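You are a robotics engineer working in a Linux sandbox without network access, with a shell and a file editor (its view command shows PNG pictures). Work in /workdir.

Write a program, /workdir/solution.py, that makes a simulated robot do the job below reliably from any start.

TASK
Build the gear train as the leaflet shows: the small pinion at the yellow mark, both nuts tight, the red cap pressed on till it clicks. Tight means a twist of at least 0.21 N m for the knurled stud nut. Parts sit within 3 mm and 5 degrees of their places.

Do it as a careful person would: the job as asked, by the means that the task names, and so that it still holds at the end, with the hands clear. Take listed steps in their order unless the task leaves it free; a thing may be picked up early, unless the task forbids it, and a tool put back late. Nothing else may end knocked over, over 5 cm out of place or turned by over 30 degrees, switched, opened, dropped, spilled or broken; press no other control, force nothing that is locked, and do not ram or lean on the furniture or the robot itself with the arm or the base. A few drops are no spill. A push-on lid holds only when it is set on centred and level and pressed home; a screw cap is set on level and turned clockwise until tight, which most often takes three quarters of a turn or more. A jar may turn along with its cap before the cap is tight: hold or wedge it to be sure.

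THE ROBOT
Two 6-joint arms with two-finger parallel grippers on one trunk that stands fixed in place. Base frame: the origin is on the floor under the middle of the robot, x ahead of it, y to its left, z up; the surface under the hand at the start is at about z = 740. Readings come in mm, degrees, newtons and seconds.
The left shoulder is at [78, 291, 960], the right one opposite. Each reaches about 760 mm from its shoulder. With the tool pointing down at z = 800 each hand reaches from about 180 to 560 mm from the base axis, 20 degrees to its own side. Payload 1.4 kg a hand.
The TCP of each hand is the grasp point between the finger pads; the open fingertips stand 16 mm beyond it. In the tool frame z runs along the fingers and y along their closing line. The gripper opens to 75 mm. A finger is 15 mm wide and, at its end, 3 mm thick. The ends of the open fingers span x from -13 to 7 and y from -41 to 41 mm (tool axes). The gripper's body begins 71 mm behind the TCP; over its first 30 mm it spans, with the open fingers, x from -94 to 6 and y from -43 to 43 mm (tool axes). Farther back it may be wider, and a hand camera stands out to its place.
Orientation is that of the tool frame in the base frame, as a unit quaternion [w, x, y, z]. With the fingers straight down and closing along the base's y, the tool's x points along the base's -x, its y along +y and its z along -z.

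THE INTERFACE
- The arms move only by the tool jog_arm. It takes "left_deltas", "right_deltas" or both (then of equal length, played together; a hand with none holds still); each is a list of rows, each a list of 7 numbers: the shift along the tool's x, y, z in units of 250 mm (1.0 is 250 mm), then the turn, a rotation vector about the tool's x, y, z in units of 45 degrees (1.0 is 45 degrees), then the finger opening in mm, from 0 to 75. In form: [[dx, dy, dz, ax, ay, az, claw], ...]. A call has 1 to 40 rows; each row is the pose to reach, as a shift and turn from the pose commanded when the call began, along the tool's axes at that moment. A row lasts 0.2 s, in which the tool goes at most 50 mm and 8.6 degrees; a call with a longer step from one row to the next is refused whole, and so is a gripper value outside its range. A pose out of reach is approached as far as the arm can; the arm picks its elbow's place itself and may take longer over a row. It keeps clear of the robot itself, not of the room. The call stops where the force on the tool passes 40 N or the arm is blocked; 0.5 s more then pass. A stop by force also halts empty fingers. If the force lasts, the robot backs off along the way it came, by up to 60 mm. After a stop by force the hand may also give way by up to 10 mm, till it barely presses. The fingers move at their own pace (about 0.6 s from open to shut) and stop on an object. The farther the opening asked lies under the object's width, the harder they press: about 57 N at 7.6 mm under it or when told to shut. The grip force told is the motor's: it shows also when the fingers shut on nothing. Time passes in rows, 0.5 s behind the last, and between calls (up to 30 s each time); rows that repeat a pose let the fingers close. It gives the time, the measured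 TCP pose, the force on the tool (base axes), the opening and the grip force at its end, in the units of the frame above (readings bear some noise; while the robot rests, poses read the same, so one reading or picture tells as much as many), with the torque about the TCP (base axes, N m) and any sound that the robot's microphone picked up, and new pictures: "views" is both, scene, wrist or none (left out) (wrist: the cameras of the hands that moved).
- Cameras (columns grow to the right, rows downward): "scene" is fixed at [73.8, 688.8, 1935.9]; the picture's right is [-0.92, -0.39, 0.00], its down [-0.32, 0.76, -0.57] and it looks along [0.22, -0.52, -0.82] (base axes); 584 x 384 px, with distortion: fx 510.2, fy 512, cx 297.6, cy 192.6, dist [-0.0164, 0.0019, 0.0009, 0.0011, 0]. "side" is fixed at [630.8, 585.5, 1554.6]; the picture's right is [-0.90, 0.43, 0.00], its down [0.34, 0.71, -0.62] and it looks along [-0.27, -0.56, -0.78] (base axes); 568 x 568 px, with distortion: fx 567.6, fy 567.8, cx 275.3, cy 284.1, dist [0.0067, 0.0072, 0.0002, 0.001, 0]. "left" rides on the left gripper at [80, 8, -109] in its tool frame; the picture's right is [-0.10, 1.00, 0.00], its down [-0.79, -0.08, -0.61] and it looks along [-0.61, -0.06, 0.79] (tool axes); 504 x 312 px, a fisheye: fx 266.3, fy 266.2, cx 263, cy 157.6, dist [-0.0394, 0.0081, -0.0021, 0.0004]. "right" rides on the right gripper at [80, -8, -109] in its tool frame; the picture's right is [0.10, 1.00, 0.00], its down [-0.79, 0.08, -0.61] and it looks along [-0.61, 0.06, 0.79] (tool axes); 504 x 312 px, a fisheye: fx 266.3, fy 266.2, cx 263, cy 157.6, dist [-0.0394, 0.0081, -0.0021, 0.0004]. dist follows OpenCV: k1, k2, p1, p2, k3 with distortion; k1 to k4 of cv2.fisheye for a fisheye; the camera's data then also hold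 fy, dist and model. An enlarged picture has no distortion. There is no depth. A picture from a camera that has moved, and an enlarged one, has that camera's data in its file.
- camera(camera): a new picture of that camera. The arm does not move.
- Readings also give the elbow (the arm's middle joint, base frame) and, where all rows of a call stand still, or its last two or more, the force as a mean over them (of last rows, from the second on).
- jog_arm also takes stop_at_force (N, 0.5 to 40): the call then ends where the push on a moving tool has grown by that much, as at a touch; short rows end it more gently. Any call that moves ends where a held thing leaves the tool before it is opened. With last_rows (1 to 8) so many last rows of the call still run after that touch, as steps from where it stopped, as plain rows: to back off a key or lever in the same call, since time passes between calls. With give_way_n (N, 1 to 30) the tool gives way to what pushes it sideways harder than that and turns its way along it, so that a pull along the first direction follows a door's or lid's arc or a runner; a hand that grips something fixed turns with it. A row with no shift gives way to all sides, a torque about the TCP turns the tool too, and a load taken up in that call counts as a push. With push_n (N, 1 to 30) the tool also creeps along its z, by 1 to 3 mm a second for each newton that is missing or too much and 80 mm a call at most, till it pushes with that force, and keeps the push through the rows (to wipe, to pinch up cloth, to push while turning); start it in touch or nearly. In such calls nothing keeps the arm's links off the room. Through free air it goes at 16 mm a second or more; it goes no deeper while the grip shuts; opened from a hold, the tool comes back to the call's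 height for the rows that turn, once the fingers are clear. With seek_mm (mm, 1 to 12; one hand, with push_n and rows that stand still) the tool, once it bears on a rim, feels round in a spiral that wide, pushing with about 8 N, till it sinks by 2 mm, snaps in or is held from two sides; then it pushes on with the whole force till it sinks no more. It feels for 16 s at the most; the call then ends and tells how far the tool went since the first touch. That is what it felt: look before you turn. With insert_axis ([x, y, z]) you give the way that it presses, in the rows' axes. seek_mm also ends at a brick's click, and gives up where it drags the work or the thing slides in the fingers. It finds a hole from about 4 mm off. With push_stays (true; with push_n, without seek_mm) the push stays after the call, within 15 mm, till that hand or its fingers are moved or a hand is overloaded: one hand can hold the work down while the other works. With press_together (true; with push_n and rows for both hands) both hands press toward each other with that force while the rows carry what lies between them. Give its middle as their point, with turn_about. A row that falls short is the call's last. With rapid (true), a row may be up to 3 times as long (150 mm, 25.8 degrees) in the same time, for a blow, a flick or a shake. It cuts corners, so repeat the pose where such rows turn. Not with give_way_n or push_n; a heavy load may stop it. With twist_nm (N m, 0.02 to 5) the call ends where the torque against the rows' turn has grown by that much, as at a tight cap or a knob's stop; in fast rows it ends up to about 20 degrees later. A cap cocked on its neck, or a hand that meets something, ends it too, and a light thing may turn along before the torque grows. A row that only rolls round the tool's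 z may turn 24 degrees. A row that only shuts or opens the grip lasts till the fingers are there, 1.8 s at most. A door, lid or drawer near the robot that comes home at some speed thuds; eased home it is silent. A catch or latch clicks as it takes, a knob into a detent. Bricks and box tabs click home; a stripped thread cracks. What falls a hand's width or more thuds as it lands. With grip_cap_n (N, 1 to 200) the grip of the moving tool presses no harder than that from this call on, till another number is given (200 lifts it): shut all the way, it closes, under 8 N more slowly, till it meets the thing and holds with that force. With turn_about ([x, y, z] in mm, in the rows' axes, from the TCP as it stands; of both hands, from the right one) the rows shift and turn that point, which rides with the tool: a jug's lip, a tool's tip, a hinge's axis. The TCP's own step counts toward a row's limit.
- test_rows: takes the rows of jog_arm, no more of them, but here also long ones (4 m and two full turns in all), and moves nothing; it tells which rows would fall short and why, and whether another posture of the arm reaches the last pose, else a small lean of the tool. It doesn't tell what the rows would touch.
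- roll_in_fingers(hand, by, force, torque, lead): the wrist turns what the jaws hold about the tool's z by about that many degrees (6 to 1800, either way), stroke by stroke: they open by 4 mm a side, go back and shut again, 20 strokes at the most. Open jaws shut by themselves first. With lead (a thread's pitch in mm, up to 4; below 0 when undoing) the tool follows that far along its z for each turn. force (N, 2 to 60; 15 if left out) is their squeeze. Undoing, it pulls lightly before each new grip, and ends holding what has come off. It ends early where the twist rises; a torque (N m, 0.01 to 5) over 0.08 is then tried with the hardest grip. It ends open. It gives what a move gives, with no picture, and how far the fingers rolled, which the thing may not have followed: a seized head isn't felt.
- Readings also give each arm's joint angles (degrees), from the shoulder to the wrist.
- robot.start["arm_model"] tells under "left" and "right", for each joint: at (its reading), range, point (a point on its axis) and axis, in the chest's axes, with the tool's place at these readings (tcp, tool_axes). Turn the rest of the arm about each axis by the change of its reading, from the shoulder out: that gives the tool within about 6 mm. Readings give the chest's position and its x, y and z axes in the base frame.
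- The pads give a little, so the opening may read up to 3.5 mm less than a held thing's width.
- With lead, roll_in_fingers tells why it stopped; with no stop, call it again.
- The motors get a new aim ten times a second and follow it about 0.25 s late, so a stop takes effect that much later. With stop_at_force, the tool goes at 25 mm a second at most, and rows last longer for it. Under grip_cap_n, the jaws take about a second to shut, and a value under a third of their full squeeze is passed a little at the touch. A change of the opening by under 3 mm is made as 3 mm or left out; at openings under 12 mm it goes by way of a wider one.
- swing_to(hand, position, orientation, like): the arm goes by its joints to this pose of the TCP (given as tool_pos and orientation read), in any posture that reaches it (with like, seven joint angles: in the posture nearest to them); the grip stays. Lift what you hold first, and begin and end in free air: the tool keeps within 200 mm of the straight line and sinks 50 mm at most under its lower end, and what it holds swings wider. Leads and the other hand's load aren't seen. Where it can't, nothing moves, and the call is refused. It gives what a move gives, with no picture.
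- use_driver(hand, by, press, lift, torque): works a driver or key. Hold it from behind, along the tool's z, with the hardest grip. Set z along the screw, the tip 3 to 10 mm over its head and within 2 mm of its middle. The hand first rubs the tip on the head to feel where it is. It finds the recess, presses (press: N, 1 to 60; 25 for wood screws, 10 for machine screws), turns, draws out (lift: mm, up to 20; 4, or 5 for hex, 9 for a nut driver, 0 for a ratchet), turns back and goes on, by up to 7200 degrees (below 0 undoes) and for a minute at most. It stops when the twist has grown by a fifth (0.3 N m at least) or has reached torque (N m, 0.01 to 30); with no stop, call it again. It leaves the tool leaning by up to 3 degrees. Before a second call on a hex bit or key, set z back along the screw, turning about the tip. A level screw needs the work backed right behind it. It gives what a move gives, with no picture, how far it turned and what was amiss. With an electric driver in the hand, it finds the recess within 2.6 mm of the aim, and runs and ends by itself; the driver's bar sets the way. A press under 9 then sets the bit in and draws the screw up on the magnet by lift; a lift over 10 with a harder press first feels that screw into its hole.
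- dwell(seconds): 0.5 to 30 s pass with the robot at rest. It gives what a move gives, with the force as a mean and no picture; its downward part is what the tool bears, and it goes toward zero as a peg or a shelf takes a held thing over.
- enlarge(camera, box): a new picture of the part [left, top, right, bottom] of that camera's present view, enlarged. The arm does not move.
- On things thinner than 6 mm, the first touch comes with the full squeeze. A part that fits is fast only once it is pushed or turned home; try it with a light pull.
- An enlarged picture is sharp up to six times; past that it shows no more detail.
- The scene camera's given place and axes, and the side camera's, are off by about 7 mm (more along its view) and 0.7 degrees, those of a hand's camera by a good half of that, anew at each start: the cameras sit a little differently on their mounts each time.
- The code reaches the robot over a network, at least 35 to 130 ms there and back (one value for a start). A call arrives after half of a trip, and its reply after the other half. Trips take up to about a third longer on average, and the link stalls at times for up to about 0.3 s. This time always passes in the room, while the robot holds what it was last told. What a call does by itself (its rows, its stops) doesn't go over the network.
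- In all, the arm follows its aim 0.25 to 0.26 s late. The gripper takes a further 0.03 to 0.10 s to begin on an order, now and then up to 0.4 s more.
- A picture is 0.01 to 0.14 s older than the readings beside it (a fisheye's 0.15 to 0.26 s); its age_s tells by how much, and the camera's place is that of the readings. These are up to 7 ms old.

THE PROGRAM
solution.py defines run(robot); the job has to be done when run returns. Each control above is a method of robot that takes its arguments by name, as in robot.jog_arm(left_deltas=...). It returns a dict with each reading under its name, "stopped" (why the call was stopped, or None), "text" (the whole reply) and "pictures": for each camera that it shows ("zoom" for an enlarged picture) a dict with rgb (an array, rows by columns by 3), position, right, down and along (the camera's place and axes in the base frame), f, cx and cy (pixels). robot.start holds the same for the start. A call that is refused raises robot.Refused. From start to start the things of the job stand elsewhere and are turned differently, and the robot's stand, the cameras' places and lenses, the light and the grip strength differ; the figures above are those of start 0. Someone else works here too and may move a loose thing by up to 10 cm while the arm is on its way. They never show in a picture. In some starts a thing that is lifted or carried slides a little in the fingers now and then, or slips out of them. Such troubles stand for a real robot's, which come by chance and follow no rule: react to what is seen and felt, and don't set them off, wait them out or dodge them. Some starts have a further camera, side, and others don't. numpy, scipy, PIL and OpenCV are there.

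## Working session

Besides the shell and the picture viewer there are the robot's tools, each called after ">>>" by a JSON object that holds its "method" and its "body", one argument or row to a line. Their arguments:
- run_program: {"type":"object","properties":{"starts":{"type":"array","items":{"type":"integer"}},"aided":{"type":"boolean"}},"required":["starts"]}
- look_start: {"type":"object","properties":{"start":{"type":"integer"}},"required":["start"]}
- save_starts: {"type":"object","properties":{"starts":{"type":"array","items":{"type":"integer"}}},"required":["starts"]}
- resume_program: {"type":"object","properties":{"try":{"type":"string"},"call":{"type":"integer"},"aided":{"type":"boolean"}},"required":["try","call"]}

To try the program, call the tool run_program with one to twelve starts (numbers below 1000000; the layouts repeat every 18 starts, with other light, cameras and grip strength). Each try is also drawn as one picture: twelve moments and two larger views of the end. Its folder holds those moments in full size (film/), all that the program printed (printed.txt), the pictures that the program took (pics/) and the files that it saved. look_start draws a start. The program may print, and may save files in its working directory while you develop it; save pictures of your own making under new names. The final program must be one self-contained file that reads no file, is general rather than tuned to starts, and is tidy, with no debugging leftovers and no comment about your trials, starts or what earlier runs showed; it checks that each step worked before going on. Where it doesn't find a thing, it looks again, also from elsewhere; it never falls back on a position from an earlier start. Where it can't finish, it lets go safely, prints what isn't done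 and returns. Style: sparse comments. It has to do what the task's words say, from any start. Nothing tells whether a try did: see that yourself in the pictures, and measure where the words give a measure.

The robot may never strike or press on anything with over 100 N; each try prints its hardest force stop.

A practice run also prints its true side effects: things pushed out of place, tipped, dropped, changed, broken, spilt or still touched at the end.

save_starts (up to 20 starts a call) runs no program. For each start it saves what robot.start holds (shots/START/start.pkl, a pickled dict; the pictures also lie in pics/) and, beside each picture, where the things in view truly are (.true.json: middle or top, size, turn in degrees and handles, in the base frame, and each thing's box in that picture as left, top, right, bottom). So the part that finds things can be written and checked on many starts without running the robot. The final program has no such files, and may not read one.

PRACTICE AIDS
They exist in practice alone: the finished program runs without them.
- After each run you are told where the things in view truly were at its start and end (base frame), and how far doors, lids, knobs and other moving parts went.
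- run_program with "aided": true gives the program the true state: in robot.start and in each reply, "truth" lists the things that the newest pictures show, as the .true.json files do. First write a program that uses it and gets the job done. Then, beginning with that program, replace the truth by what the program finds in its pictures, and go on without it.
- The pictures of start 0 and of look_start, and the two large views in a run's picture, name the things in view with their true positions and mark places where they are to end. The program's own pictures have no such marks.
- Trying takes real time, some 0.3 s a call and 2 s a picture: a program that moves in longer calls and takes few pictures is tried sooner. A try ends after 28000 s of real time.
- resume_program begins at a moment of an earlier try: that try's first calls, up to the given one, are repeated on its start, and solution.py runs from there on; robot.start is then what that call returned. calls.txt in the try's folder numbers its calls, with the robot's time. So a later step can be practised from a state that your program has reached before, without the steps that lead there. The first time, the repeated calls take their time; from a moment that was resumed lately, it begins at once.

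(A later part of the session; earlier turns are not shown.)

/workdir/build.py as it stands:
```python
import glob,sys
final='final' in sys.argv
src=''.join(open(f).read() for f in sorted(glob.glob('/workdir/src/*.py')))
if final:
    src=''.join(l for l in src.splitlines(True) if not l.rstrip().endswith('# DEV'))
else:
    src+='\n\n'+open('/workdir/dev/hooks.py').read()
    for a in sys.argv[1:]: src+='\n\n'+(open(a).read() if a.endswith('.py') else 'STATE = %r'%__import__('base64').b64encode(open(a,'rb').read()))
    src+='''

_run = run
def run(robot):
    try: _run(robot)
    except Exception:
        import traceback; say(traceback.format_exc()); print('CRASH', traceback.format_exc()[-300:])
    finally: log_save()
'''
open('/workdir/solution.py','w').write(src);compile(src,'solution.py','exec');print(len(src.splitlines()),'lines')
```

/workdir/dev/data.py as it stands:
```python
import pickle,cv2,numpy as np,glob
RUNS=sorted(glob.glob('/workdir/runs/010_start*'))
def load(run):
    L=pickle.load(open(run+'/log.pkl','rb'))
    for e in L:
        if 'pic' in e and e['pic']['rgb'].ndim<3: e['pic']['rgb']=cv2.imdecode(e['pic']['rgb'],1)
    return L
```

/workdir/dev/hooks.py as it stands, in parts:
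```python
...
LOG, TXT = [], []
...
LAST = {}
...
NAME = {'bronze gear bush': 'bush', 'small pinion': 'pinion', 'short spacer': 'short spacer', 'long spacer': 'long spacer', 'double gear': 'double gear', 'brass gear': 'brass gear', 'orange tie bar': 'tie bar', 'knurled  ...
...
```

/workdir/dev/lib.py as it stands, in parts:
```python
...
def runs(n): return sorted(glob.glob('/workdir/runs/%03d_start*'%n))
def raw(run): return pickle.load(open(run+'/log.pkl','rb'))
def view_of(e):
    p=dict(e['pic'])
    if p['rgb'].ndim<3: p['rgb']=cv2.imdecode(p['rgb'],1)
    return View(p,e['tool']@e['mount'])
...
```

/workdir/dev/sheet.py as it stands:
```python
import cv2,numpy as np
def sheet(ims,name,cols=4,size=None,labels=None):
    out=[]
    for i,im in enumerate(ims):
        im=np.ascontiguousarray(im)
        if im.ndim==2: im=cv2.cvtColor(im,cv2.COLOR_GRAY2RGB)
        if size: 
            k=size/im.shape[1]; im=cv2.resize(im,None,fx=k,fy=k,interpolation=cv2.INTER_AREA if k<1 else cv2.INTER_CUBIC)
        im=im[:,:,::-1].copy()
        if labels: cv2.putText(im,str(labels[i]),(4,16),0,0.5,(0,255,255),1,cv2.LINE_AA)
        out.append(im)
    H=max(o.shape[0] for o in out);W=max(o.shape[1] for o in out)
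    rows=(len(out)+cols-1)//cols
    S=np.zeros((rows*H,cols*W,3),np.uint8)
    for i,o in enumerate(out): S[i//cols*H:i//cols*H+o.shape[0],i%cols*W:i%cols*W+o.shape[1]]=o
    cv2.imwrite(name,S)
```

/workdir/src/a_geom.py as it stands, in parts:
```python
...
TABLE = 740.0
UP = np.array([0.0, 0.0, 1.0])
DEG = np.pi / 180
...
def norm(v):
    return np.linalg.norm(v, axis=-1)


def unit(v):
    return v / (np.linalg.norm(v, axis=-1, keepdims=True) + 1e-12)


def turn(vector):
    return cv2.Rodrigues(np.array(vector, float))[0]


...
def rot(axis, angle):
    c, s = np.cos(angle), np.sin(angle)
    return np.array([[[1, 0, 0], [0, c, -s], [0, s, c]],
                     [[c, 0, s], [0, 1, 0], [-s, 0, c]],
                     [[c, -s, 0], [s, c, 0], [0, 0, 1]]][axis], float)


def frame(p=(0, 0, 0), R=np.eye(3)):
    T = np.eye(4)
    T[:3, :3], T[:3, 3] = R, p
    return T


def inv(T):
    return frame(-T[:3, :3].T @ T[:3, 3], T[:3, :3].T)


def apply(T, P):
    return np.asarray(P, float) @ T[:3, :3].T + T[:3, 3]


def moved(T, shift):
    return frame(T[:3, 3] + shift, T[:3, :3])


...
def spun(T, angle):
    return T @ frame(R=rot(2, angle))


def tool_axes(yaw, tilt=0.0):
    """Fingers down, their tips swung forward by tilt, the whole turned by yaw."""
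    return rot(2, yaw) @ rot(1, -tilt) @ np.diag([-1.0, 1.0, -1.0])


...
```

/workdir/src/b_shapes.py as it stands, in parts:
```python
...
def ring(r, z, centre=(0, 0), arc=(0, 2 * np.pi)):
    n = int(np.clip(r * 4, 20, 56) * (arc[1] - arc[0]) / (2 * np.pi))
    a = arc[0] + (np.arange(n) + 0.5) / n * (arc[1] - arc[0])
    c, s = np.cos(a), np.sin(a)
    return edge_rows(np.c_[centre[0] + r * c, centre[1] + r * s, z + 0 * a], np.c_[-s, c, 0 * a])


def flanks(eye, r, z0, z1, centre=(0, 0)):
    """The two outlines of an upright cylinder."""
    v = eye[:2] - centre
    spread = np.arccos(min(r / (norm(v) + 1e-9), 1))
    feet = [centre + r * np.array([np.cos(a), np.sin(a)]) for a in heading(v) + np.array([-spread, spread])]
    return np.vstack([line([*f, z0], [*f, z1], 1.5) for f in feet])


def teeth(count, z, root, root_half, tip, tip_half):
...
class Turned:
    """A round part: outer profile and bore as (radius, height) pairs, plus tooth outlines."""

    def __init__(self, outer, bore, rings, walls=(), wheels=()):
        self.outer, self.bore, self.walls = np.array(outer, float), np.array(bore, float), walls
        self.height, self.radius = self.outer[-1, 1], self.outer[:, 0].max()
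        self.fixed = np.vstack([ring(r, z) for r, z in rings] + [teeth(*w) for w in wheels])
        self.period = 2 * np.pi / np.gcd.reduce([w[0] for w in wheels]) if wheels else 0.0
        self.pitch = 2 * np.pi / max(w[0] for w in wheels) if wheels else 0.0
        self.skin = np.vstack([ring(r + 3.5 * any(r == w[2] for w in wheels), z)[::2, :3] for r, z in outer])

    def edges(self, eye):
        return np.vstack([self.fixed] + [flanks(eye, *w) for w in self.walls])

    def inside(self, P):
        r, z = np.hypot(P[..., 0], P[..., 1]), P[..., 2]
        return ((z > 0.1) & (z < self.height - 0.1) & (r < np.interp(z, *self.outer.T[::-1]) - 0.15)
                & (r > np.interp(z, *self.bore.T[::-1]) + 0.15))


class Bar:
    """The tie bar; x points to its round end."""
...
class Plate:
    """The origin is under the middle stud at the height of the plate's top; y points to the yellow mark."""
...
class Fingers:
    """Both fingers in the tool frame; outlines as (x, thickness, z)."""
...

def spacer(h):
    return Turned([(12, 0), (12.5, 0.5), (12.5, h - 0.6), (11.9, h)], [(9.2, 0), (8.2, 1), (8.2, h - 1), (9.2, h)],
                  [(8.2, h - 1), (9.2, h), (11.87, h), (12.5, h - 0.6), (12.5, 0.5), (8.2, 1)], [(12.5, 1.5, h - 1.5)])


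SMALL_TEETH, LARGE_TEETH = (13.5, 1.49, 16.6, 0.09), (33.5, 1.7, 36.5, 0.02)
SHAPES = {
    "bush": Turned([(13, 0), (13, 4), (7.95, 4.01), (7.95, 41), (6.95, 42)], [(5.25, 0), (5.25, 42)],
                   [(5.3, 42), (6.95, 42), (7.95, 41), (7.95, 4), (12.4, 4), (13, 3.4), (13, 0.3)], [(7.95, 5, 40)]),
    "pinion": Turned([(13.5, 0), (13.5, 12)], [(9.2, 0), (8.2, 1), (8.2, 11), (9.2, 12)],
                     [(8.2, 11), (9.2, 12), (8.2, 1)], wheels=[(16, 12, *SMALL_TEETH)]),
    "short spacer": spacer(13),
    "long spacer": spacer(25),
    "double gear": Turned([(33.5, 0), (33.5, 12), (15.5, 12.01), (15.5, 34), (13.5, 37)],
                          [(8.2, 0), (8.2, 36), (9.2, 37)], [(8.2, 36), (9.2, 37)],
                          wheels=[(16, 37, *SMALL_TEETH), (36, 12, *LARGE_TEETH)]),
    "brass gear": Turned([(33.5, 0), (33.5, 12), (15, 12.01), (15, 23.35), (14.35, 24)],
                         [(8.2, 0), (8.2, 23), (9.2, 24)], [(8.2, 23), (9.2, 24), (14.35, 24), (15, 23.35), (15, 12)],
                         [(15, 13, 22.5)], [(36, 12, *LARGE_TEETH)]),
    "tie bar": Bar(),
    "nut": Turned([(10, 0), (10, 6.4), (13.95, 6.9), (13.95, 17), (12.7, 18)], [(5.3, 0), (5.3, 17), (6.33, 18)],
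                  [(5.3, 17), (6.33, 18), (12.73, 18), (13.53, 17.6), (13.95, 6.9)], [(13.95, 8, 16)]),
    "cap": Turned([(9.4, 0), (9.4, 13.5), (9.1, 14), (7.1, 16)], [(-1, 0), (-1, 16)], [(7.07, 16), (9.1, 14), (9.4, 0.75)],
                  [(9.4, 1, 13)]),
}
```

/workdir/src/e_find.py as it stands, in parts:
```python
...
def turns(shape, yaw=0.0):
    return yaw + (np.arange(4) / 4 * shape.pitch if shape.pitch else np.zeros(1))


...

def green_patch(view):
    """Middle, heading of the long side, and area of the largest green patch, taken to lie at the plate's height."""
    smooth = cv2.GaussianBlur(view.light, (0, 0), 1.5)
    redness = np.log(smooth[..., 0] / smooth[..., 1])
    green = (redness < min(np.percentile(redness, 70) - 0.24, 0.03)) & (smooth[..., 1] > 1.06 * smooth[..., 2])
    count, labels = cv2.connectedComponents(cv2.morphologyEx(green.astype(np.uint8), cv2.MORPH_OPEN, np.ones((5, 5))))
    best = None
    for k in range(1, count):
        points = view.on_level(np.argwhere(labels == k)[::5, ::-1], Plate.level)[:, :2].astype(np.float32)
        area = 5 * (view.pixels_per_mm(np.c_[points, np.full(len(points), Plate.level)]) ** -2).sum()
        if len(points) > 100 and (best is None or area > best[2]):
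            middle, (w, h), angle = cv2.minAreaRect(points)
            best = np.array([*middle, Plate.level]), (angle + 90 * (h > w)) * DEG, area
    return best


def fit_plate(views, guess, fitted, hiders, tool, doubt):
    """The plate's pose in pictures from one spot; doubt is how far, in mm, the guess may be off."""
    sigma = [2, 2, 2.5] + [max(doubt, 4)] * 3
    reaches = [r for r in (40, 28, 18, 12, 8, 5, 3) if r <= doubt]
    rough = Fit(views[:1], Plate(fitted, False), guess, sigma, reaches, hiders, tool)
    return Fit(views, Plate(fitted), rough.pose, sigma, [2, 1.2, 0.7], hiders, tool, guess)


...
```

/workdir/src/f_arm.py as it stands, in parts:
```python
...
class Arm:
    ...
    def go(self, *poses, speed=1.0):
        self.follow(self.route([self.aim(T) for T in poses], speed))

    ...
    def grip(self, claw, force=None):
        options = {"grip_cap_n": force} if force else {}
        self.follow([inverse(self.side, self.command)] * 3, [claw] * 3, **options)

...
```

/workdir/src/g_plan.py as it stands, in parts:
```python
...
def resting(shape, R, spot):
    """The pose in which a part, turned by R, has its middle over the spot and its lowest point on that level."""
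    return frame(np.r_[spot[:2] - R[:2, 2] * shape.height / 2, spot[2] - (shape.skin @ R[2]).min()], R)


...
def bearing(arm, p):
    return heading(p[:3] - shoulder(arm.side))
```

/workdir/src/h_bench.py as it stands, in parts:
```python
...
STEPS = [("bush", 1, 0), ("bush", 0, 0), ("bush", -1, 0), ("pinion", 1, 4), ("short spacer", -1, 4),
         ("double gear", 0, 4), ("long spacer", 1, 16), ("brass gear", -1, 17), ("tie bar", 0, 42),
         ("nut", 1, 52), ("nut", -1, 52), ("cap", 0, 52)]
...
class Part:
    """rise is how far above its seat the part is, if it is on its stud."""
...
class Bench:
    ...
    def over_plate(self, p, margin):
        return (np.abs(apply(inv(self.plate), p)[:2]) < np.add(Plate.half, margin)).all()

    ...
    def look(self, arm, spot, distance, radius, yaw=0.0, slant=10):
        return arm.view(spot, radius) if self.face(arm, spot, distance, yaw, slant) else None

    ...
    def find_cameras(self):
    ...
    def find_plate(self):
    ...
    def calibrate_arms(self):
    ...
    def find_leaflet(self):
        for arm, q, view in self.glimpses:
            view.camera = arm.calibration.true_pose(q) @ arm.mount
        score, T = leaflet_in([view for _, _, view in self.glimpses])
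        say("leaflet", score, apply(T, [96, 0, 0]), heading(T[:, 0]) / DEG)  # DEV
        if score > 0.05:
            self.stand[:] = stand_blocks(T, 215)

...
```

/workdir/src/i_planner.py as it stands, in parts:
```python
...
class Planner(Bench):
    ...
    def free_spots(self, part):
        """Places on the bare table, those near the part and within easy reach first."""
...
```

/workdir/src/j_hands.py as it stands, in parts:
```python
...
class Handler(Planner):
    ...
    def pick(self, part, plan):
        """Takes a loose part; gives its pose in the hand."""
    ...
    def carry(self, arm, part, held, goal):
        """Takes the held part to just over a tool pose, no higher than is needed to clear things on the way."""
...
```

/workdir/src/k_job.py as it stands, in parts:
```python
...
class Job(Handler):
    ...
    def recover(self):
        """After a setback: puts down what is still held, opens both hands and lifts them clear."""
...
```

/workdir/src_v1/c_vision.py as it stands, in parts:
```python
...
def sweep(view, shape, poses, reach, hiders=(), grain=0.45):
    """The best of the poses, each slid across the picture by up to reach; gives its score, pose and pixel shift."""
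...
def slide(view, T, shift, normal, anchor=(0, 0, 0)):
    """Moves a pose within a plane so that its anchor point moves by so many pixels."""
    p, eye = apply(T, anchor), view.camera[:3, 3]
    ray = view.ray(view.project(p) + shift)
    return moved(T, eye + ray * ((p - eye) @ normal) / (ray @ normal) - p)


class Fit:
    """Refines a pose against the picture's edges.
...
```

```bash
cd /workdir; grep -h "found again" runs/020*/trace.txt runs/017*/trace.txt | grep -v "0.2. \[ *-*[01]\.[0-9]* *-*[01]\." | cut -c1-100; cat > dev/t42.py <<'E'
from lib import *
def cases(run):
    L=raw(run);Z=[e for e in L if e['kind']=='zoom'];P=[e for e in L if e['kind']=='survey'][0]['plate'];fitted=[];out=[]
    for i,e in enumerate(Z):
        fs=[f for f in e['fits'] if f[0]=='plate']
        if i>20 and fs and not any(f[2].get('what')=='held' for f in e['fits']) and Z[i-1]['fits'] and any(f[0]=='plate' for f in Z[i-1]['fits']) and np.allclose(Z[i-1]['q'],e['q']) and Z[i-1]['fits'][0][0]!='plate' or (i>20 and fs and any(f[2].get('what')=='seated' for f in e['fits']) and np.allclose(Z[i-1]['q'],e['q'])):
            other=[f for f in Z[i-1]['fits'] if f[0]!='plate'][0]
            out.append((e,Z[i-1],list(fitted),other,fs[0],P))
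            if other[2].get('what')=='seated' and len(fitted)<12:
                n,k,z=STEPS[len(fitted)];fitted.append(Part(n,frame([0,52*k,z],(inv(fs[0][1])@other[1])[:3,:3])))
    return out
if __name__=='__main__':
  for run in runs(20)[int(sys.argv[1])::2]:
    for e,c,fitted,other,f,P in cases(run):
        V=[view_of(e),view_of(c)];hid=[(Fingers(e['opening']),e['tool']),(SHAPES[other[0]],other[1])];tool=e['tool'];sigma=[2,2,2.5,8,8,8]
        rough=Fit(V[:1],Plate(fitted,False),P,sigma,[8,5,3],hid,tool)
        F=[Fit(V,Plate(fitted),T,sigma,r,hid,tool,P) for T,r in ((rough.pose,[2,1.2,.7]),(rough.pose,[5,3.5,2,1.2,.7]),(P,[5,3.5,2,1.2,.7]))]
        s=[x.support for x in F];d=[norm(apply(x.pose,(inv(f[1])@other[1])[:3,3])-apply(F[np.argmax(s)].pose,(inv(f[1])@other[1])[:3,3])) for x in F]
        if min(s)<0.72 or max(d)>.5: print(run[-3:],e['n'],other[0],other[2].get('what'),'%.2f'%f[2]['support'],np.array(s),np.array(d))
E
(python dev/t42.py 0 > /tmp/a0.txt & python dev/t42.py 1 > /tmp/a1.txt; wait); cat /tmp/a0.txt /tmp/a1.txt
```

```text
  238 c107 p44 found again bush 0.23 [-8.57 44.65  0.  ]
  520 c260 p102 found again tie bar 0.28 [-18.84 -30.01   0.  ]
 1266 c592 p137 found again cap 0.22 [-15.87   5.72   0.44]
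  231 c95 p38 found again bush 0.19 [ 0.72 -0.16  0.  ]
  252 c112 p50 found again bush 0.26 [-44.58 -51.51   0.  ]
  604 c286 p111 found again nut 0.25 [ 0.55 49.1   0.  ]
  614 c291 p113 found again nut 0.23 [-36.91  50.46   0.  ]
  954 c433 p120 found again nut 0.24 [13.54 61.58  0.  ]
  974 c443 p122 found again nut 0.24 [18.39 60.89  0.  ]
  110 c51 p21 found again bush 0.26 [-18.82 -72.35   0.  ]
  308 c162 p60 found again long spacer 0.27 [31.41 49.27  0.  ]
  365 c189 p67 found again brass gear 0.30 [-30.6 -64.    0. ]
  228 c121 p50 found again short spacer 0.24 [-23.34 -55.26   0.  ]
108 45 bush held 0.56 [0.58 0.81 0.81] [2.63 0.   0.  ]
108 47 bush held 0.51 [0.53 0.79 0.79] [2.52 0.01 0.  ]
108 49 bush held 0.43 [0.53 0.81 0.81] [2.29 0.   0.01]
108 58 bush seated 0.72 [0.72 0.74 0.74] [0.34 0.   0.05]
108 72 short spacer seated 0.66 [0.67 0.63 0.63] [0.   0.74 0.71]
108 75 double gear held 0.72 [0.72 0.71 0.72] [0.   0.   0.02]
108 77 double gear held 0.60 [0.6  0.6  0.59] [0.   0.23 0.36]
108 81 double gear held 0.71 [0.71 0.7  0.7 ] [0.   0.02 0.02]
108 93 brass gear held 0.61 [0.61 0.63 0.63] [0.47 0.08 0.  ]
108 95 brass gear held 0.62 [0.65 0.7  0.7 ] [0.78 0.05 0.  ]
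108 97 brass gear held 0.64 [0.63 0.67 0.66] [0.52 0.   0.04]
108 99 brass gear seated 0.69 [0.46 0.74 0.74] [2.03 0.02 0.  ]
108 102 tie bar held 0.60 [0.61 0.6  0.6 ] [0.   1.15 1.17]
108 104 tie bar held 0.76 [0.79 0.78 0.76] [0.   1.65 1.42]
108 106 tie bar held 0.73 [0.76 0.76 0.76] [0.7  0.03 0.  ]
108 108 tie bar held 0.77 [0.79 0.8  0.8 ] [1.17 0.   0.01]
110 57 bush seated 0.71 [0.71 0.71 0.7 ] [0.   0.13 0.11]
110 100 brass gear held 0.74 [0.8 0.8 0.8] [0.67 0.   0.01]
110 109 tie bar held 0.83 [0.93 0.92 0.92] [0. 1. 1.]
110 113 tie bar held 0.84 [0.95 0.92 0.92] [0.   1.13 1.04]
110 115 tie bar held 0.86 [0.96 0.92 0.93] [0.   1.56 1.56]
112 48 bush seated 0.66 [0.66 0.67 0.66] [0.01 0.   0.01]
112 73 short spacer seated 0.61 [0.61 0.61 0.6 ] [0.   0.03 0.05]
112 92 brass gear held 0.67 [0.77 0.77 0.82] [2.85 2.86 0.  ]
112 94 brass gear held 0.74 [0.77 0.78 0.83] [1.48 1.02 0.  ]
112 96 brass gear held 0.74 [0.72 0.7  0.83] [3.06 3.22 0.  ]
112 98 brass gear held 0.70 [0.74 0.76 0.82] [3.28 3.32 0.  ]
112 100 brass gear seated 0.62 [0.68 0.77 0.77] [4.07 0.   0.  ]
112 105 tie bar held 0.84 [0.8  0.84 0.85] [1.34 0.15 0.  ]
112 107 tie bar held 0.81 [0.77 0.85 0.86] [1.21 0.01 0.  ]
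112 111 tie bar held 0.88 [0.79 0.83 0.8 ] [1.38 0.   0.1 ]
112 113 tie bar held 0.85 [0.8  0.84 0.84] [1.42 0.   0.05]
112 118 nut held 0.78 [0.55 0.55 0.55] [0.02 0.   0.01]
112 120 nut seated 0.83 [0.69 0.69 0.68] [0.   0.01 0.  ]
112 125 nut held 0.74 [0.52 0.52 0.6 ] [2.6  2.42 0.  ]
112 127 nut held 0.75 [0.51 0.52 0.52] [0.3  0.23 0.  ]
112 129 nut held 0.82 [0.49 0.5  0.49] [0.11 0.   0.09]
112 131 nut seated 0.80 [0.58 0.6  0.59] [0.64 0.   0.23]
112 134 cap held 0.85 [0.6  0.61 0.62] [0.04 0.03 0.  ]
112 136 cap held 0.82 [0.58 0.57 0.57] [0.   0.01 0.03]
112 138 cap seated 0.87 [0.63 0.64 0.63] [0.03 0.   0.02]
109 90 brass gear held 0.70 [0.79 0.78 0.85] [3.47 3.46 0.  ]
109 92 brass gear held 0.69 [0.81 0.81 0.83] [3.28 3.27 0.  ]
109 94 brass gear held 0.70 [0.79 0.8  0.79] [0.   0.   3.25]
109 96 brass gear held 0.72 [0.78 0.78 0.8 ] [3.21 3.22 0.  ]
109 98 brass gear held 0.70 [0.77 0.78 0.8 ] [2.64 2.29 0.  ]
109 116 nut held 0.80 [0.66 0.66 0.67] [0.01 0.02 0.  ]
109 118 nut held 0.78 [0.68 0.69 0.68] [0.02 0.   0.01]
109 120 nut held 0.80 [0.68 0.67 0.68] [0.   0.01 0.01]
109 122 nut held 0.79 [0.67 0.67 0.67] [0.01 0.   0.01]
109 127 nut held 0.76 [0.71 0.71 0.71] [0.   0.   0.01]
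109 129 nut held 0.77 [0.67 0.67 0.67] [0.   0.02 0.02]
109 140 cap held 0.77 [0.69 0.71 0.69] [0.02 0.   0.01]
111 29 bush seated 0.71 [0.72 0.71 0.72] [0.   0.01 0.01]
113 39 bush held 0.78 [0.64 0.64 0.64] [0.01 0.   0.01]
113 41 bush held 0.77 [0.63 0.64 0.63] [0.01 0.   0.01]
113 46 bush held 0.77 [0.65 0.64 0.64] [0. 0. 0.]
113 48 bush held 0.77 [0.63 0.62 0.62] [0.   0.01 0.01]
113 50 bush held 0.74 [0.61 0.6  0.61] [0.   0.01 0.01]
113 52 bush held 0.74 [0.61 0.6  0.61] [0.   0.01 0.01]
113 83 brass gear held 0.67 [0.7  0.71 0.71] [0.03 0.   0.02]
113 87 brass gear held 0.48 [0.59 0.51 0.51] [0.   1.01 1.26]
113 89 brass gear held 0.68 [0.72 0.73 0.78] [0.89 0.83 0.  ]
113 95 brass gear held 0.65 [0.74 0.74 0.83] [3.63 3.66 0.  ]
113 97 brass gear seated 0.54 [0.49 0.74 0.74] [2.34 0.   0.02]
113 102 tie bar held 0.75 [0.72 0.8  0.81] [1.68 0.03 0.  ]
113 116 nut held 0.76 [0.53 0.52 0.53] [0.   0.03 0.05]
113 118 nut seated 0.85 [0.7  0.69 0.7 ] [0.   0.02 0.01]
113 125 nut held 0.70 [0.5  0.54 0.54] [0.47 0.   0.02]
113 127 nut seated 0.89 [0.73 0.72 0.72] [0.   0.03 0.01]
113 130 cap held 0.77 [0.62 0.62 0.53] [0.   0.01 1.34]
113 132 cap held 0.74 [0.64 0.65 0.56] [0.08 0.   2.1 ]
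```

```bash
cd /workdir; python - <<'E'
def sub(f,a,b,n=1):
    s=open(f).read(); assert s.count(a)>=1,(f,a); open(f,'w').write(s.replace(a,b) if n==0 else s.replace(a,b,n))
def cut(f,a,b,new):
    s=open(f).read(); i=s.index(a); j=s.index(b,i) if b else len(s); open(f,'w').write(s[:i]+new+s[j:])

sub('src/e_find.py','''    return Fit(views, Plate(fitted), rough.pose, sigma, [2, 1.2, 0.7], hiders, tool, guess)
''','''    starts = [(rough.pose, []), (rough.pose, [5, 3.5]), (guess, [5, 3.5])]
    fits = [Fit(views, Plate(fitted), T, sigma, wide + [2, 1.2, 0.7], hiders, tool, guess) for T, wide in starts]
    return max(fits, key=lambda fit: fit.support)
''')

# undersides
sub('src/b_shapes.py','''    """A round part: outer profile and bore as (radius, height) pairs, plus tooth outlines."""

    def __init__(self, outer, bore, rings, walls=(), wheels=()):
''','''    """A round part. Its profile, its bore and the rings seen from above and below are (radius, height) pairs."""

    def __init__(self, outer, bore, rings, under, walls=(), wheels=()):
''')
sub('src/b_shapes.py','''        self.period = 2 * np.pi / np.gcd''','''        self.under = np.vstack([ring(r, z) for r, z in under] + [teeth(w[0], 0, *w[2:]) for w in wheels[-1:]])
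        self.period = 2 * np.pi / np.gcd''')
sub('src/b_shapes.py','''        return np.vstack([self.fixed] + [flanks(eye, *w) for w in self.walls])''','''        return np.vstack([self.fixed] + [self.under] * int(eye[2] < 0) + [flanks(eye, *w) for w in self.walls])''')
cut('src/b_shapes.py','def spacer(h):',None,'''def spacer(h):
    return Turned([(12, 0), (12.5, 0.5), (12.5, h - 0.6), (11.9, h)], [(9.2, 0), (8.2, 1), (8.2, h - 1), (9.2, h)],
                  [(8.2, h - 1), (9.2, h), (11.87, h), (12.5, h - 0.6), (12.5, 0.5), (8.2, 1)], [(9.2, 0), (11.87, 0)],
                  [(12.5, 1.5, h - 1.5)])


SMALL_TEETH, LARGE_TEETH = (13.5, 1.49, 16.6, 0.09), (33.5, 1.7, 36.5, 0.02)
SHAPES = {
    "bush": Turned([(13, 0), (13, 4), (7.95, 4.01), (7.95, 41), (6.95, 42)], [(5.25, 0), (5.25, 42)],
                   [(5.3, 42), (6.95, 42), (7.95, 41), (7.95, 4), (12.4, 4), (13, 3.4), (13, 0.3)], [(5.3, 0), (6.3, 0)],
                   [(7.95, 5, 40)]),
    "pinion": Turned([(13.5, 0), (13.5, 12)], [(9.2, 0), (8.2, 1), (8.2, 11), (9.2, 12)],
                     [(8.2, 11), (9.2, 12), (8.2, 1)], [(9.2, 0)], wheels=[(16, 12, *SMALL_TEETH)]),
    "short spacer": spacer(13),
    "long spacer": spacer(25),
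    "double gear": Turned([(33.5, 0), (33.5, 12), (15.5, 12.01), (15.5, 34), (13.5, 37)],
                          [(9.2, 0), (8.2, 1), (8.2, 36), (9.2, 37)], [(8.2, 36), (9.2, 37)], [(8.2, 1), (9.2, 0)],
                          wheels=[(16, 37, *SMALL_TEETH), (36, 12, *LARGE_TEETH)]),
    "brass gear": Turned([(33.5, 0), (33.5, 12), (15, 12.01), (15, 23.35), (14.35, 24)],
                         [(9.2, 0), (8.2, 1), (8.2, 23), (9.2, 24)], [(8.2, 23), (9.2, 24), (14.35, 24), (15, 23.35), (15, 12)],
                         [(8.2, 1), (9.2, 0)], [(15, 13, 22.5)], [(36, 12, *LARGE_TEETH)]),
    "tie bar": Bar(),
    "nut": Turned([(10, 0), (10, 6.4), (13.95, 6.9), (13.95, 17), (12.7, 18)], [(6.33, 0), (5.3, 1), (5.3, 17), (6.33, 18)],
                  [(5.3, 17), (6.33, 18), (12.73, 18), (13.53, 17.6), (13.95, 6.9)], [(5.3, 1), (6.33, 0), (10, 0.3)],
                  [(13.95, 8, 16)]),
    "cap": Turned([(9.4, 0), (9.4, 13.5), (9.1, 14), (7.1, 16)], [(-1, 0), (-1, 16)], [(7.07, 16), (9.1, 14), (9.4, 0.75)],
                  [(5.3, 0)], [(9.4, 1, 13)]),
}
REVERSIBLE = ("pinion", "short spacer", "long spacer", "tie bar")
''')

sub('src/e_find.py','''def green_patch(view):''','''def attitudes(name):
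    """The ways in which a part that was dropped may be turned."""
    shape = SHAPES[name]
    if name == "tie bar":
        leans = [rot(1, pitch * DEG) @ rot(0, roll * DEG)
                 for pitch, roll in ((0, 0), (0, 90), (13, 0), (-13, 0), (26, 0), (-26, 0), (0, 40), (0, -40))]
        return [rot(2, yaw * DEG) @ R for yaw in range(0, 180, 6) for R in leans]
    if shape.radius > 30:
        leans, step = (0, 14, 28, 45, 152, 166, 180), 30
    else:
        leans, step = (0, 25, 50, 82 if name == "bush" else 90) + (() if name in REVERSIBLE else (130, 180)), 12
    return [rot(2, yaw * DEG) @ rot(1, a * DEG) @ rot(2, spin) for a in leans
            for yaw in range(0, 360, 360 if a % 180 == 0 else step if 50 < a < 130 else 30) for spin in turns(shape)[::2]]


def fit_tumbled(view, name, guess, hiders, reach, spread=1.0):
    """Fits a part that lies anyhow near a guess; gives the sweep's score and the fit."""
    shape = SHAPES[name]
    middle, ray = UP * shape.height / 2, unit(guess[:3, 3] - view.camera[:3, 3])
    step = spread * (3 if name == "tie bar" else 8) * DEG
    about = frame(apply(guess, middle))
    tips = [about @ frame(R=turn(guess[:3, :3] @ axis * step)) @ inv(about) @ guess
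            for axis in product((-1, 0, 1), (-1, 0, 1), (-1, 0, 1) if name == "tie bar" else (0,))]
    poses = [spun(T, a) for T in tips for a in turns(shape)]
    _, T, shift = sweep(view, shape, poses, reach, hiders)
    T = slide(view, T, shift, ray, middle)
    score, T, shift = sweep(view, shape, [moved(T, ray * d * spread) for d in range(-12, 13, 4)], 2, hiders)
    T = slide(view, T, shift, ray, middle)
    spins = [0] if name != "double gear" else np.arange(0, 90, 10) * DEG
    fits = (Fit([view], shape, spun(T, a), [8, 8, 8 if shape.period else 0.01, 10, 10, 10], [2, 1.2, 0.8, 0.5, 0.5], hiders,
                T @ frame(middle)) for a in spins)
    return score, max(fits, key=lambda fit: fit.support)


def tumbled_in(view, name, spots, hiders):
    """For each spot, the pose in which a part resting near it would fit the picture best, with its score."""
    shape, found = SHAPES[name], []
    for spot in spots:
        poses = [resting(shape, R, spot) for R in attitudes(name)]
        for group in (poses[k::3] for k in range(3)):
            score, T, shift = sweep(view, shape, group, 32, hiders, 1.3 if name == "tie bar" else 0.7)
            found.append((score, slide(view, T, shift, UP, UP * shape.height / 2)))
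    return sorted(found, key=lambda f: -f[0])


def green_patch(view):''')
E
cat > dev/x5.py <<'E'
def quick(robot):
    b = Job(robot); truth = robot.start['truth']
    LOG.append(dict(kind='start', truth=truth))
    b.find_cameras(); b.find_plate(); b.calibrate_arms(); b.find_leaflet()
    C = [t['centre'] for t in truth if 'quad' in t['name']][0]; G = frame([*b.plate[:2, 3], 0], b.plate[:3, :3]) @ inv(frame([*C[:2], 0]))
    b.loose = [Part(NAME[t['name']], G @ frame([*t['centre'][:2], TABLE], rot(2, t['yaw'] * DEG))) for t in truth if t['name'] in NAME]
    b.G = G
    return b

def run(robot):
    b = quick(robot); rng = np.random.default_rng(int(robot.start['left_tool_pos'][0] * 10))
    for part in list(b.loose):
        try:
            holds = b.holds(part, range(10, 40, 5))
            if not holds: continue
            plan = holds[0]; arm = plan.arm; held = b.pick(part, plan)
            if rng.random() < 0.45: spot = apply(b.plate, [rng.uniform(-60, 60), rng.uniform(-110, 110), 90])
            else: spot = b.free_spots(part)[int(rng.integers(5, 40))] + UP * rng.uniform(50, 100)
            R = tool_axes(bearing(arm, spot), 35 * DEG) @ rot(0, rng.uniform(-.5, .5))
            T = frame(spot - R @ held[:3, 3], R)
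            b.carry(arm, part, held, T); arm.go(T); arm.grip(75); b.in_hand, arm.load = None, 0.0
            b.recover(); arm.grip(75)
            part.pose = frame([*spot[:2], TABLE])
            view = b.look(arm, part.place, 230, 130)
            if view is None: continue
            tr = [t for t in LAST['truth'] if NAME.get(t['name']) == part.name]
            if not tr: print(part.name, 'gone'); continue
            t = min(tr, key=lambda t: norm(np.array(t['centre'][:2]) - spot[:2])); c = apply(b.G, t['centre'])
            LOG.append(dict(kind='drop', name=part.name, n=LAST['pics'], spot=spot, truth=t, centre=c, plate=b.plate, others=[(p.name, p.pose) for p in b.loose if p is not part]))
            arm.view(c, max(part.shape.radius, part.shape.height / 2) + 18)
            b.look(arm, c, 170, max(part.shape.radius, part.shape.height / 2) + 18, 30)
            print(part.name, c - spot, t['tilt'], 'plate' if b.over_plate(spot, 10) else '')
            part.pose = frame([*c[:2], t['foot_top_z'][0]])
        except Setback as e:
            print(part.name, e); b.in_hand = None; b.recover()
E
python build.py dev/x5.py
```

```text
1850 lines
```

>>> {"method": "run_program", "body": {
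  "starts": [5,7,13,15],
  "aided": true
}}

```text
start 5: the program ran to its end; ended at 424 s after 196 calls; force stops 0; side effects: none; picture: runs/021_start5/film.png
truly, at the start (base frame, mm): bronze gear bush middle [256.0, 78.0, 761.0], turned -109.0 degrees; bronze gear bush middle [257.0, 370.0, 761.0], turned 12.0 degrees; bronze gear bush middle [416.0, 450.0, 761.0], turned 21.0 degrees; small pinion middle [257.0, 158.0, 746.0], turned -83.0 degrees; short spacer middle [343.0, 244.0, 746.0], turned 66.0 degrees; long spacer middle [449.0, 116.0, 752.0], turned 9.0 degrees; double gear middle [257.0, -238.0, 758.0], turned 8.0 degrees; brass gear middle [245.0, -384.0, 752.0], turned -88.0 degrees; orange tie bar middle [482.0, -88.0, 745.0], turned -126.0 degrees; knurled stud nut middle [448.0, 172.0, 749.0], turned 112.0 degrees; knurled stud nut middle [418.0, 245.0, 749.0], turned -113.0 degrees; red dust cap middle [436.0, -201.0, 748.0], turned 133.0 degrees; green gear quadrant middle [355.0, 0.0, 784.0], turned -90.0 degrees; leaflet middle [706.0, 20.0, 873.0], turned -100.0 degrees
truly, at the end (base frame, mm): 
bush [ -6.3  -21.68 -68.41] 0 
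bush [  8.22   2.7  -67.66] 0 
bush [ 31.35  21.21 -42.91] 98 
pinion [  25.51  -11.2  -106.  ] 180 plate
short spacer [  -9.47  -65.04 -106.  ] 0 plate
long spacer [ 31.    23.48 -55.84] 90 
double gear the double gear is not where it was seen
brass gear [  4.38   1.49 -78.  ] 0 plate
tie bar [ -4.27   3.13 -89.  ] 21 plate
nut [ 44.59  13.02 -81.  ] 180 plate
nut [ 44.61   0.42 -81.  ] 180 plate
cap gone

start 7: the program ran to its end; ended at 328 s after 150 calls; force stops 0; side effects: gear tie is still touched; picture: runs/021_start7/film.png
truly, at the start (base frame, mm): bronze gear bush middle [291.0, 208.0, 761.0], turned 48.0 degrees; bronze gear bush middle [499.0, -26.0, 761.0], turned 132.0 degrees; bronze gear bush middle [345.0, 110.0, 761.0], turned -41.0 degrees; small pinion middle [456.0, 137.0, 746.0], turned -122.0 degrees; short spacer middle [471.0, 331.0, 746.0], turned -138.0 degrees; long spacer middle [263.0, 102.0, 752.0], turned -54.0 degrees; double gear middle [358.0, -267.0, 758.0], turned 170.0 degrees; brass gear middle [315.0, -385.0, 752.0], turned -135.0 degrees; orange tie bar middle [472.0, -270.0, 745.0], turned 71.0 degrees; knurled stud nut middle [519.0, 208.0, 749.0], turned 149.0 degrees; knurled stud nut middle [547.0, 292.0, 749.0], turned -76.0 degrees; red dust cap middle [468.0, -400.0, 748.0], turned -1.0 degrees; green gear quadrant middle [405.0, -50.0, 784.0], turned -90.0 degrees; leaflet middle [685.0, -61.0, 873.0], turned -91.0 degrees
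truly, at the end (base frame, mm): bronze gear bush middle [439.0, 264.0, 751.0], turned 122.0 degrees; bronze gear bush middle [403.0, -352.0, 761.0], turned 89.0 degrees; bronze gear bush middle [438.0, 410.0, 751.0], turned 100.0 degrees; small pinion middle [329.0, 184.0, 746.0], turned -127.0 degrees; short spacer middle [368.0, -97.0, 774.0], turned -180.0 degrees; long spacer middle [451.0, 302.0, 753.0], turned 50.0 degrees; double gear middle [265.0, -96.0, 758.0], turned -159.0 degrees; brass gear middle [405.0, -101.0, 789.0], turned -50.0 degrees; orange tie bar middle [471.0, -270.0, 745.0], turned 71.0 degrees; knurled stud nut middle [519.0, 208.0, 749.0], turned 149.0 degrees; knurled stud nut middle [547.0, 292.0, 749.0], turned -76.0 degrees; red dust cap middle [468.0, -400.0, 748.0], turned -1.0 degrees; green gear quadrant middle [405.0, -50.0, 784.0], turned -90.0 degrees; leaflet middle [685.0, -61.0, 873.0], turned -91.0 degrees; chain oil tin middle [829.0, -533.0, 795.0], turned -93.0 degrees
bush [ 39.63  23.78 -50.67] 98 
bush [  7.76   7.56 -38.26] 0 
bush [ 37.65 -10.23 -56.6 ] 98 
pinion [ -9.83   3.05 -93.48] 0 
short spacer [  4.95  -8.88 -77.  ] 90 plate
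long spacer [ 21.38 -28.14 -69.54] 90 
double gear a pose was out of reach
brass gear [  3.13 -10.44 -63.  ] 16 plate
CRASH lution.py", line 1847, in run
    try: _run(robot)
         ~~~~^^^^^^^
  File "solution.py", line 1825, in run
    else: spot = b.free_spots(part)[int(rng.integers(5, 40))] + UP * rng.uniform(50, 100)
                 ~~~~~~~~~~~~~~~~~~^^^^^^^^^^^^^^^^^^^^^^^^^^
IndexError: list index out of range

start 13: the program ran to its end; ended at 419 s after 196 calls; force stops 0; side effects: gear bush1 is still touched; picture: runs/021_start13/film.png
truly, at the start (base frame, mm): bronze gear bush middle [460.0, 288.0, 761.0], turned 150.0 degrees; bronze gear bush middle [253.0, 132.0, 761.0], turned 161.0 degrees; bronze gear bush middle [224.0, 203.0, 761.0], turned 115.0 degrees; small pinion middle [343.0, 291.0, 746.0], turned 161.0 degrees; short spacer middle [450.0, 234.0, 746.0], turned 137.0 degrees; long spacer middle [435.0, 375.0, 752.0], turned -13.0 degrees; double gear middle [318.0, -107.0, 758.0], turned 176.0 degrees; brass gear middle [279.0, -222.0, 752.0], turned -58.0 degrees; orange tie bar middle [493.0, -36.0, 745.0], turned -79.0 degrees; knurled stud nut middle [532.0, 236.0, 749.0], turned 9.0 degrees; knurled stud nut middle [562.0, 358.0, 749.0], turned -108.0 degrees; red dust cap middle [407.0, -118.0, 748.0], turned -2.0 degrees; green gear quadrant middle [355.0, 100.0, 784.0], turned -90.0 degrees
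truly, at the end (base frame, mm): bronze gear bush middle [473.0, -176.0, 751.0], turned 83.0 degrees; bronze gear bush middle [108.0, 52.0, 150.0], turned -42.0 degrees; bronze gear bush middle [224.0, 203.0, 761.0], turned 115.0 degrees; small pinion middle [276.0, 125.0, 746.0], turned 139.0 degrees; short spacer middle [418.0, 332.0, 746.0], turned 20.0 degrees; long spacer middle [221.0, -298.0, 753.0], turned -95.0 degrees; double gear middle [246.0, -116.0, 758.0], turned -170.0 degrees; brass gear middle [349.0, -244.0, 752.0], turned -117.0 degrees; orange tie bar middle [297.0, 89.0, 765.0], turned -119.0 degrees; knurled stud nut middle [425.0, -88.0, 749.0], turned 152.0 degrees; knurled stud nut middle [370.0, 157.0, 776.0], turned -98.0 degrees; red dust cap middle [472.0, -410.0, 749.0], turned -119.0 degrees; chain oil tin middle [779.0, -383.0, 795.0], turned -93.0 degrees; carton middle [781.0, -519.0, 760.0], turned -95.0 degrees; green gear quadrant middle [355.0, 100.0, 784.0], turned -90.0 degrees
bush [ 46.56  -0.93 -81.87] 98 
bush [-73.4  114.59 -91.  ] 0 plate
bush a pose was out of reach
pinion [ -2.61  -1.25 -84.  ] 0 plate
short spacer [ 27.27  -2.35 -82.99] 180 
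long spacer [ -84.78 -327.86  -99.  ] 90 plate
double gear [  0.25   1.61 -67.19] 0 
brass gear [ 11.81  -7.54 -58.98] 0 
tie bar [-32.33 -24.19 -87.  ] 28 plate
nut [ 59.56 -32.4  -41.27] 180 
nut [-34.63   0.37 -76.  ] 90 plate
cap [ 72.94 -24.91 -54.48] 90

start 15: the program ran to its end; ended at 445 s after 193 calls; force stops 0; side effects: none; picture: runs/021_start15/film.png
truly, at the start (base frame, mm): bronze gear bush middle [456.0, 286.0, 761.0], turned 145.0 degrees; bronze gear bush middle [528.0, -8.0, 761.0], turned 88.0 degrees; bronze gear bush middle [540.0, 198.0, 761.0], turned 116.0 degrees; small pinion middle [331.0, 139.0, 746.0], turned -62.0 degrees; short spacer middle [321.0, -57.0, 746.0], turned 31.0 degrees; long spacer middle [329.0, 231.0, 752.0], turned 122.0 degrees; double gear middle [272.0, -224.0, 758.0], turned -164.0 degrees; brass gear middle [358.0, -465.0, 752.0], turned -133.0 degrees; orange tie bar middle [406.0, -261.0, 745.0], turned 95.0 degrees; knurled stud nut middle [484.0, 103.0, 749.0], turned -80.0 degrees; knurled stud nut middle [447.0, 193.0, 749.0], turned -42.0 degrees; red dust cap middle [557.0, -133.0, 748.0], turned 36.0 degrees; green gear quadrant middle [405.0, -50.0, 784.0], turned -90.0 degrees
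truly, at the end (base frame, mm): bronze gear bush middle [398.0, -203.0, 759.0], turned 17.0 degrees; bronze gear bush middle [500.0, -57.0, 761.0], turned 90.0 degrees; bronze gear bush middle [526.0, 314.0, 751.0], turned 49.0 degrees; small pinion middle [287.0, -4.0, 746.0], turned -86.0 degrees; short spacer middle [373.0, 109.0, 746.0], turned 130.0 degrees; long spacer middle [474.0, -54.0, 752.0], turned 80.0 degrees; double gear middle [300.0, -323.0, 758.0], turned 125.0 degrees; brass gear middle [357.0, 45.0, 774.0], turned -58.0 degrees; orange tie bar middle [406.0, -261.0, 745.0], turned 94.0 degrees; knurled stud nut middle [394.0, -33.0, 776.0], turned 113.0 degrees; knurled stud nut middle [446.0, -85.0, 771.0], turned 69.0 degrees; red dust cap middle [387.0, -69.0, 770.0], turned -110.0 degrees; green gear quadrant middle [405.0, -50.0, 784.0], turned -90.0 degrees; leaflet middle [740.0, -156.0, 873.0], turned -93.0 degrees
bush [ 34.67 -67.6  -93.  ] 100 plate
bush the bush is not where it was seen
bush [ 41.58 -20.96 -88.98] 98 
pinion [  6.61  -4.39 -55.62] 0 
short spacer [ 64.73  16.97 -70.19] 180 
long spacer [  10.69   -0.03 -100.  ] 0 plate
double gear [ 13.58   6.43 -69.35] 0 
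brass gear [ -5.12  -1.24 -78.  ] 0 plate
tie bar a pose is out of reach
nut [ -2.64 -32.36 -76.  ] 90 plate
nut [  1.87 -38.94 -81.  ] 180 plate
cap [ 22.28  31.95 -82.  ] 180 plate
```

```bash
cd /workdir; cat > dev/t43.py <<'E'
from lib import *
D=[]
for r in runs(21):
    L=raw(r);Z={e['n']:e for e in L if e['kind']=='zoom'}
    D+=[(r[-2:],d,[Z.get(d['n']+k) for k in range(3)]) for d in L if d['kind']=='drop']
if __name__=='__main__':
    ims=[];lab=[]
    for i,(r,d,Z) in enumerate(D):
        ims.append(cv2.resize(view_of(Z[1]).rgb,(220,220),interpolation=cv2.INTER_AREA));lab.append('%d %s %d'%(i,d['name'][:7],d['truth']['tilt']))
    sheet(ims,'/workdir/pics/a.png',8,labels=lab)
E
python dev/t43.py
```

```text
(no output)
```

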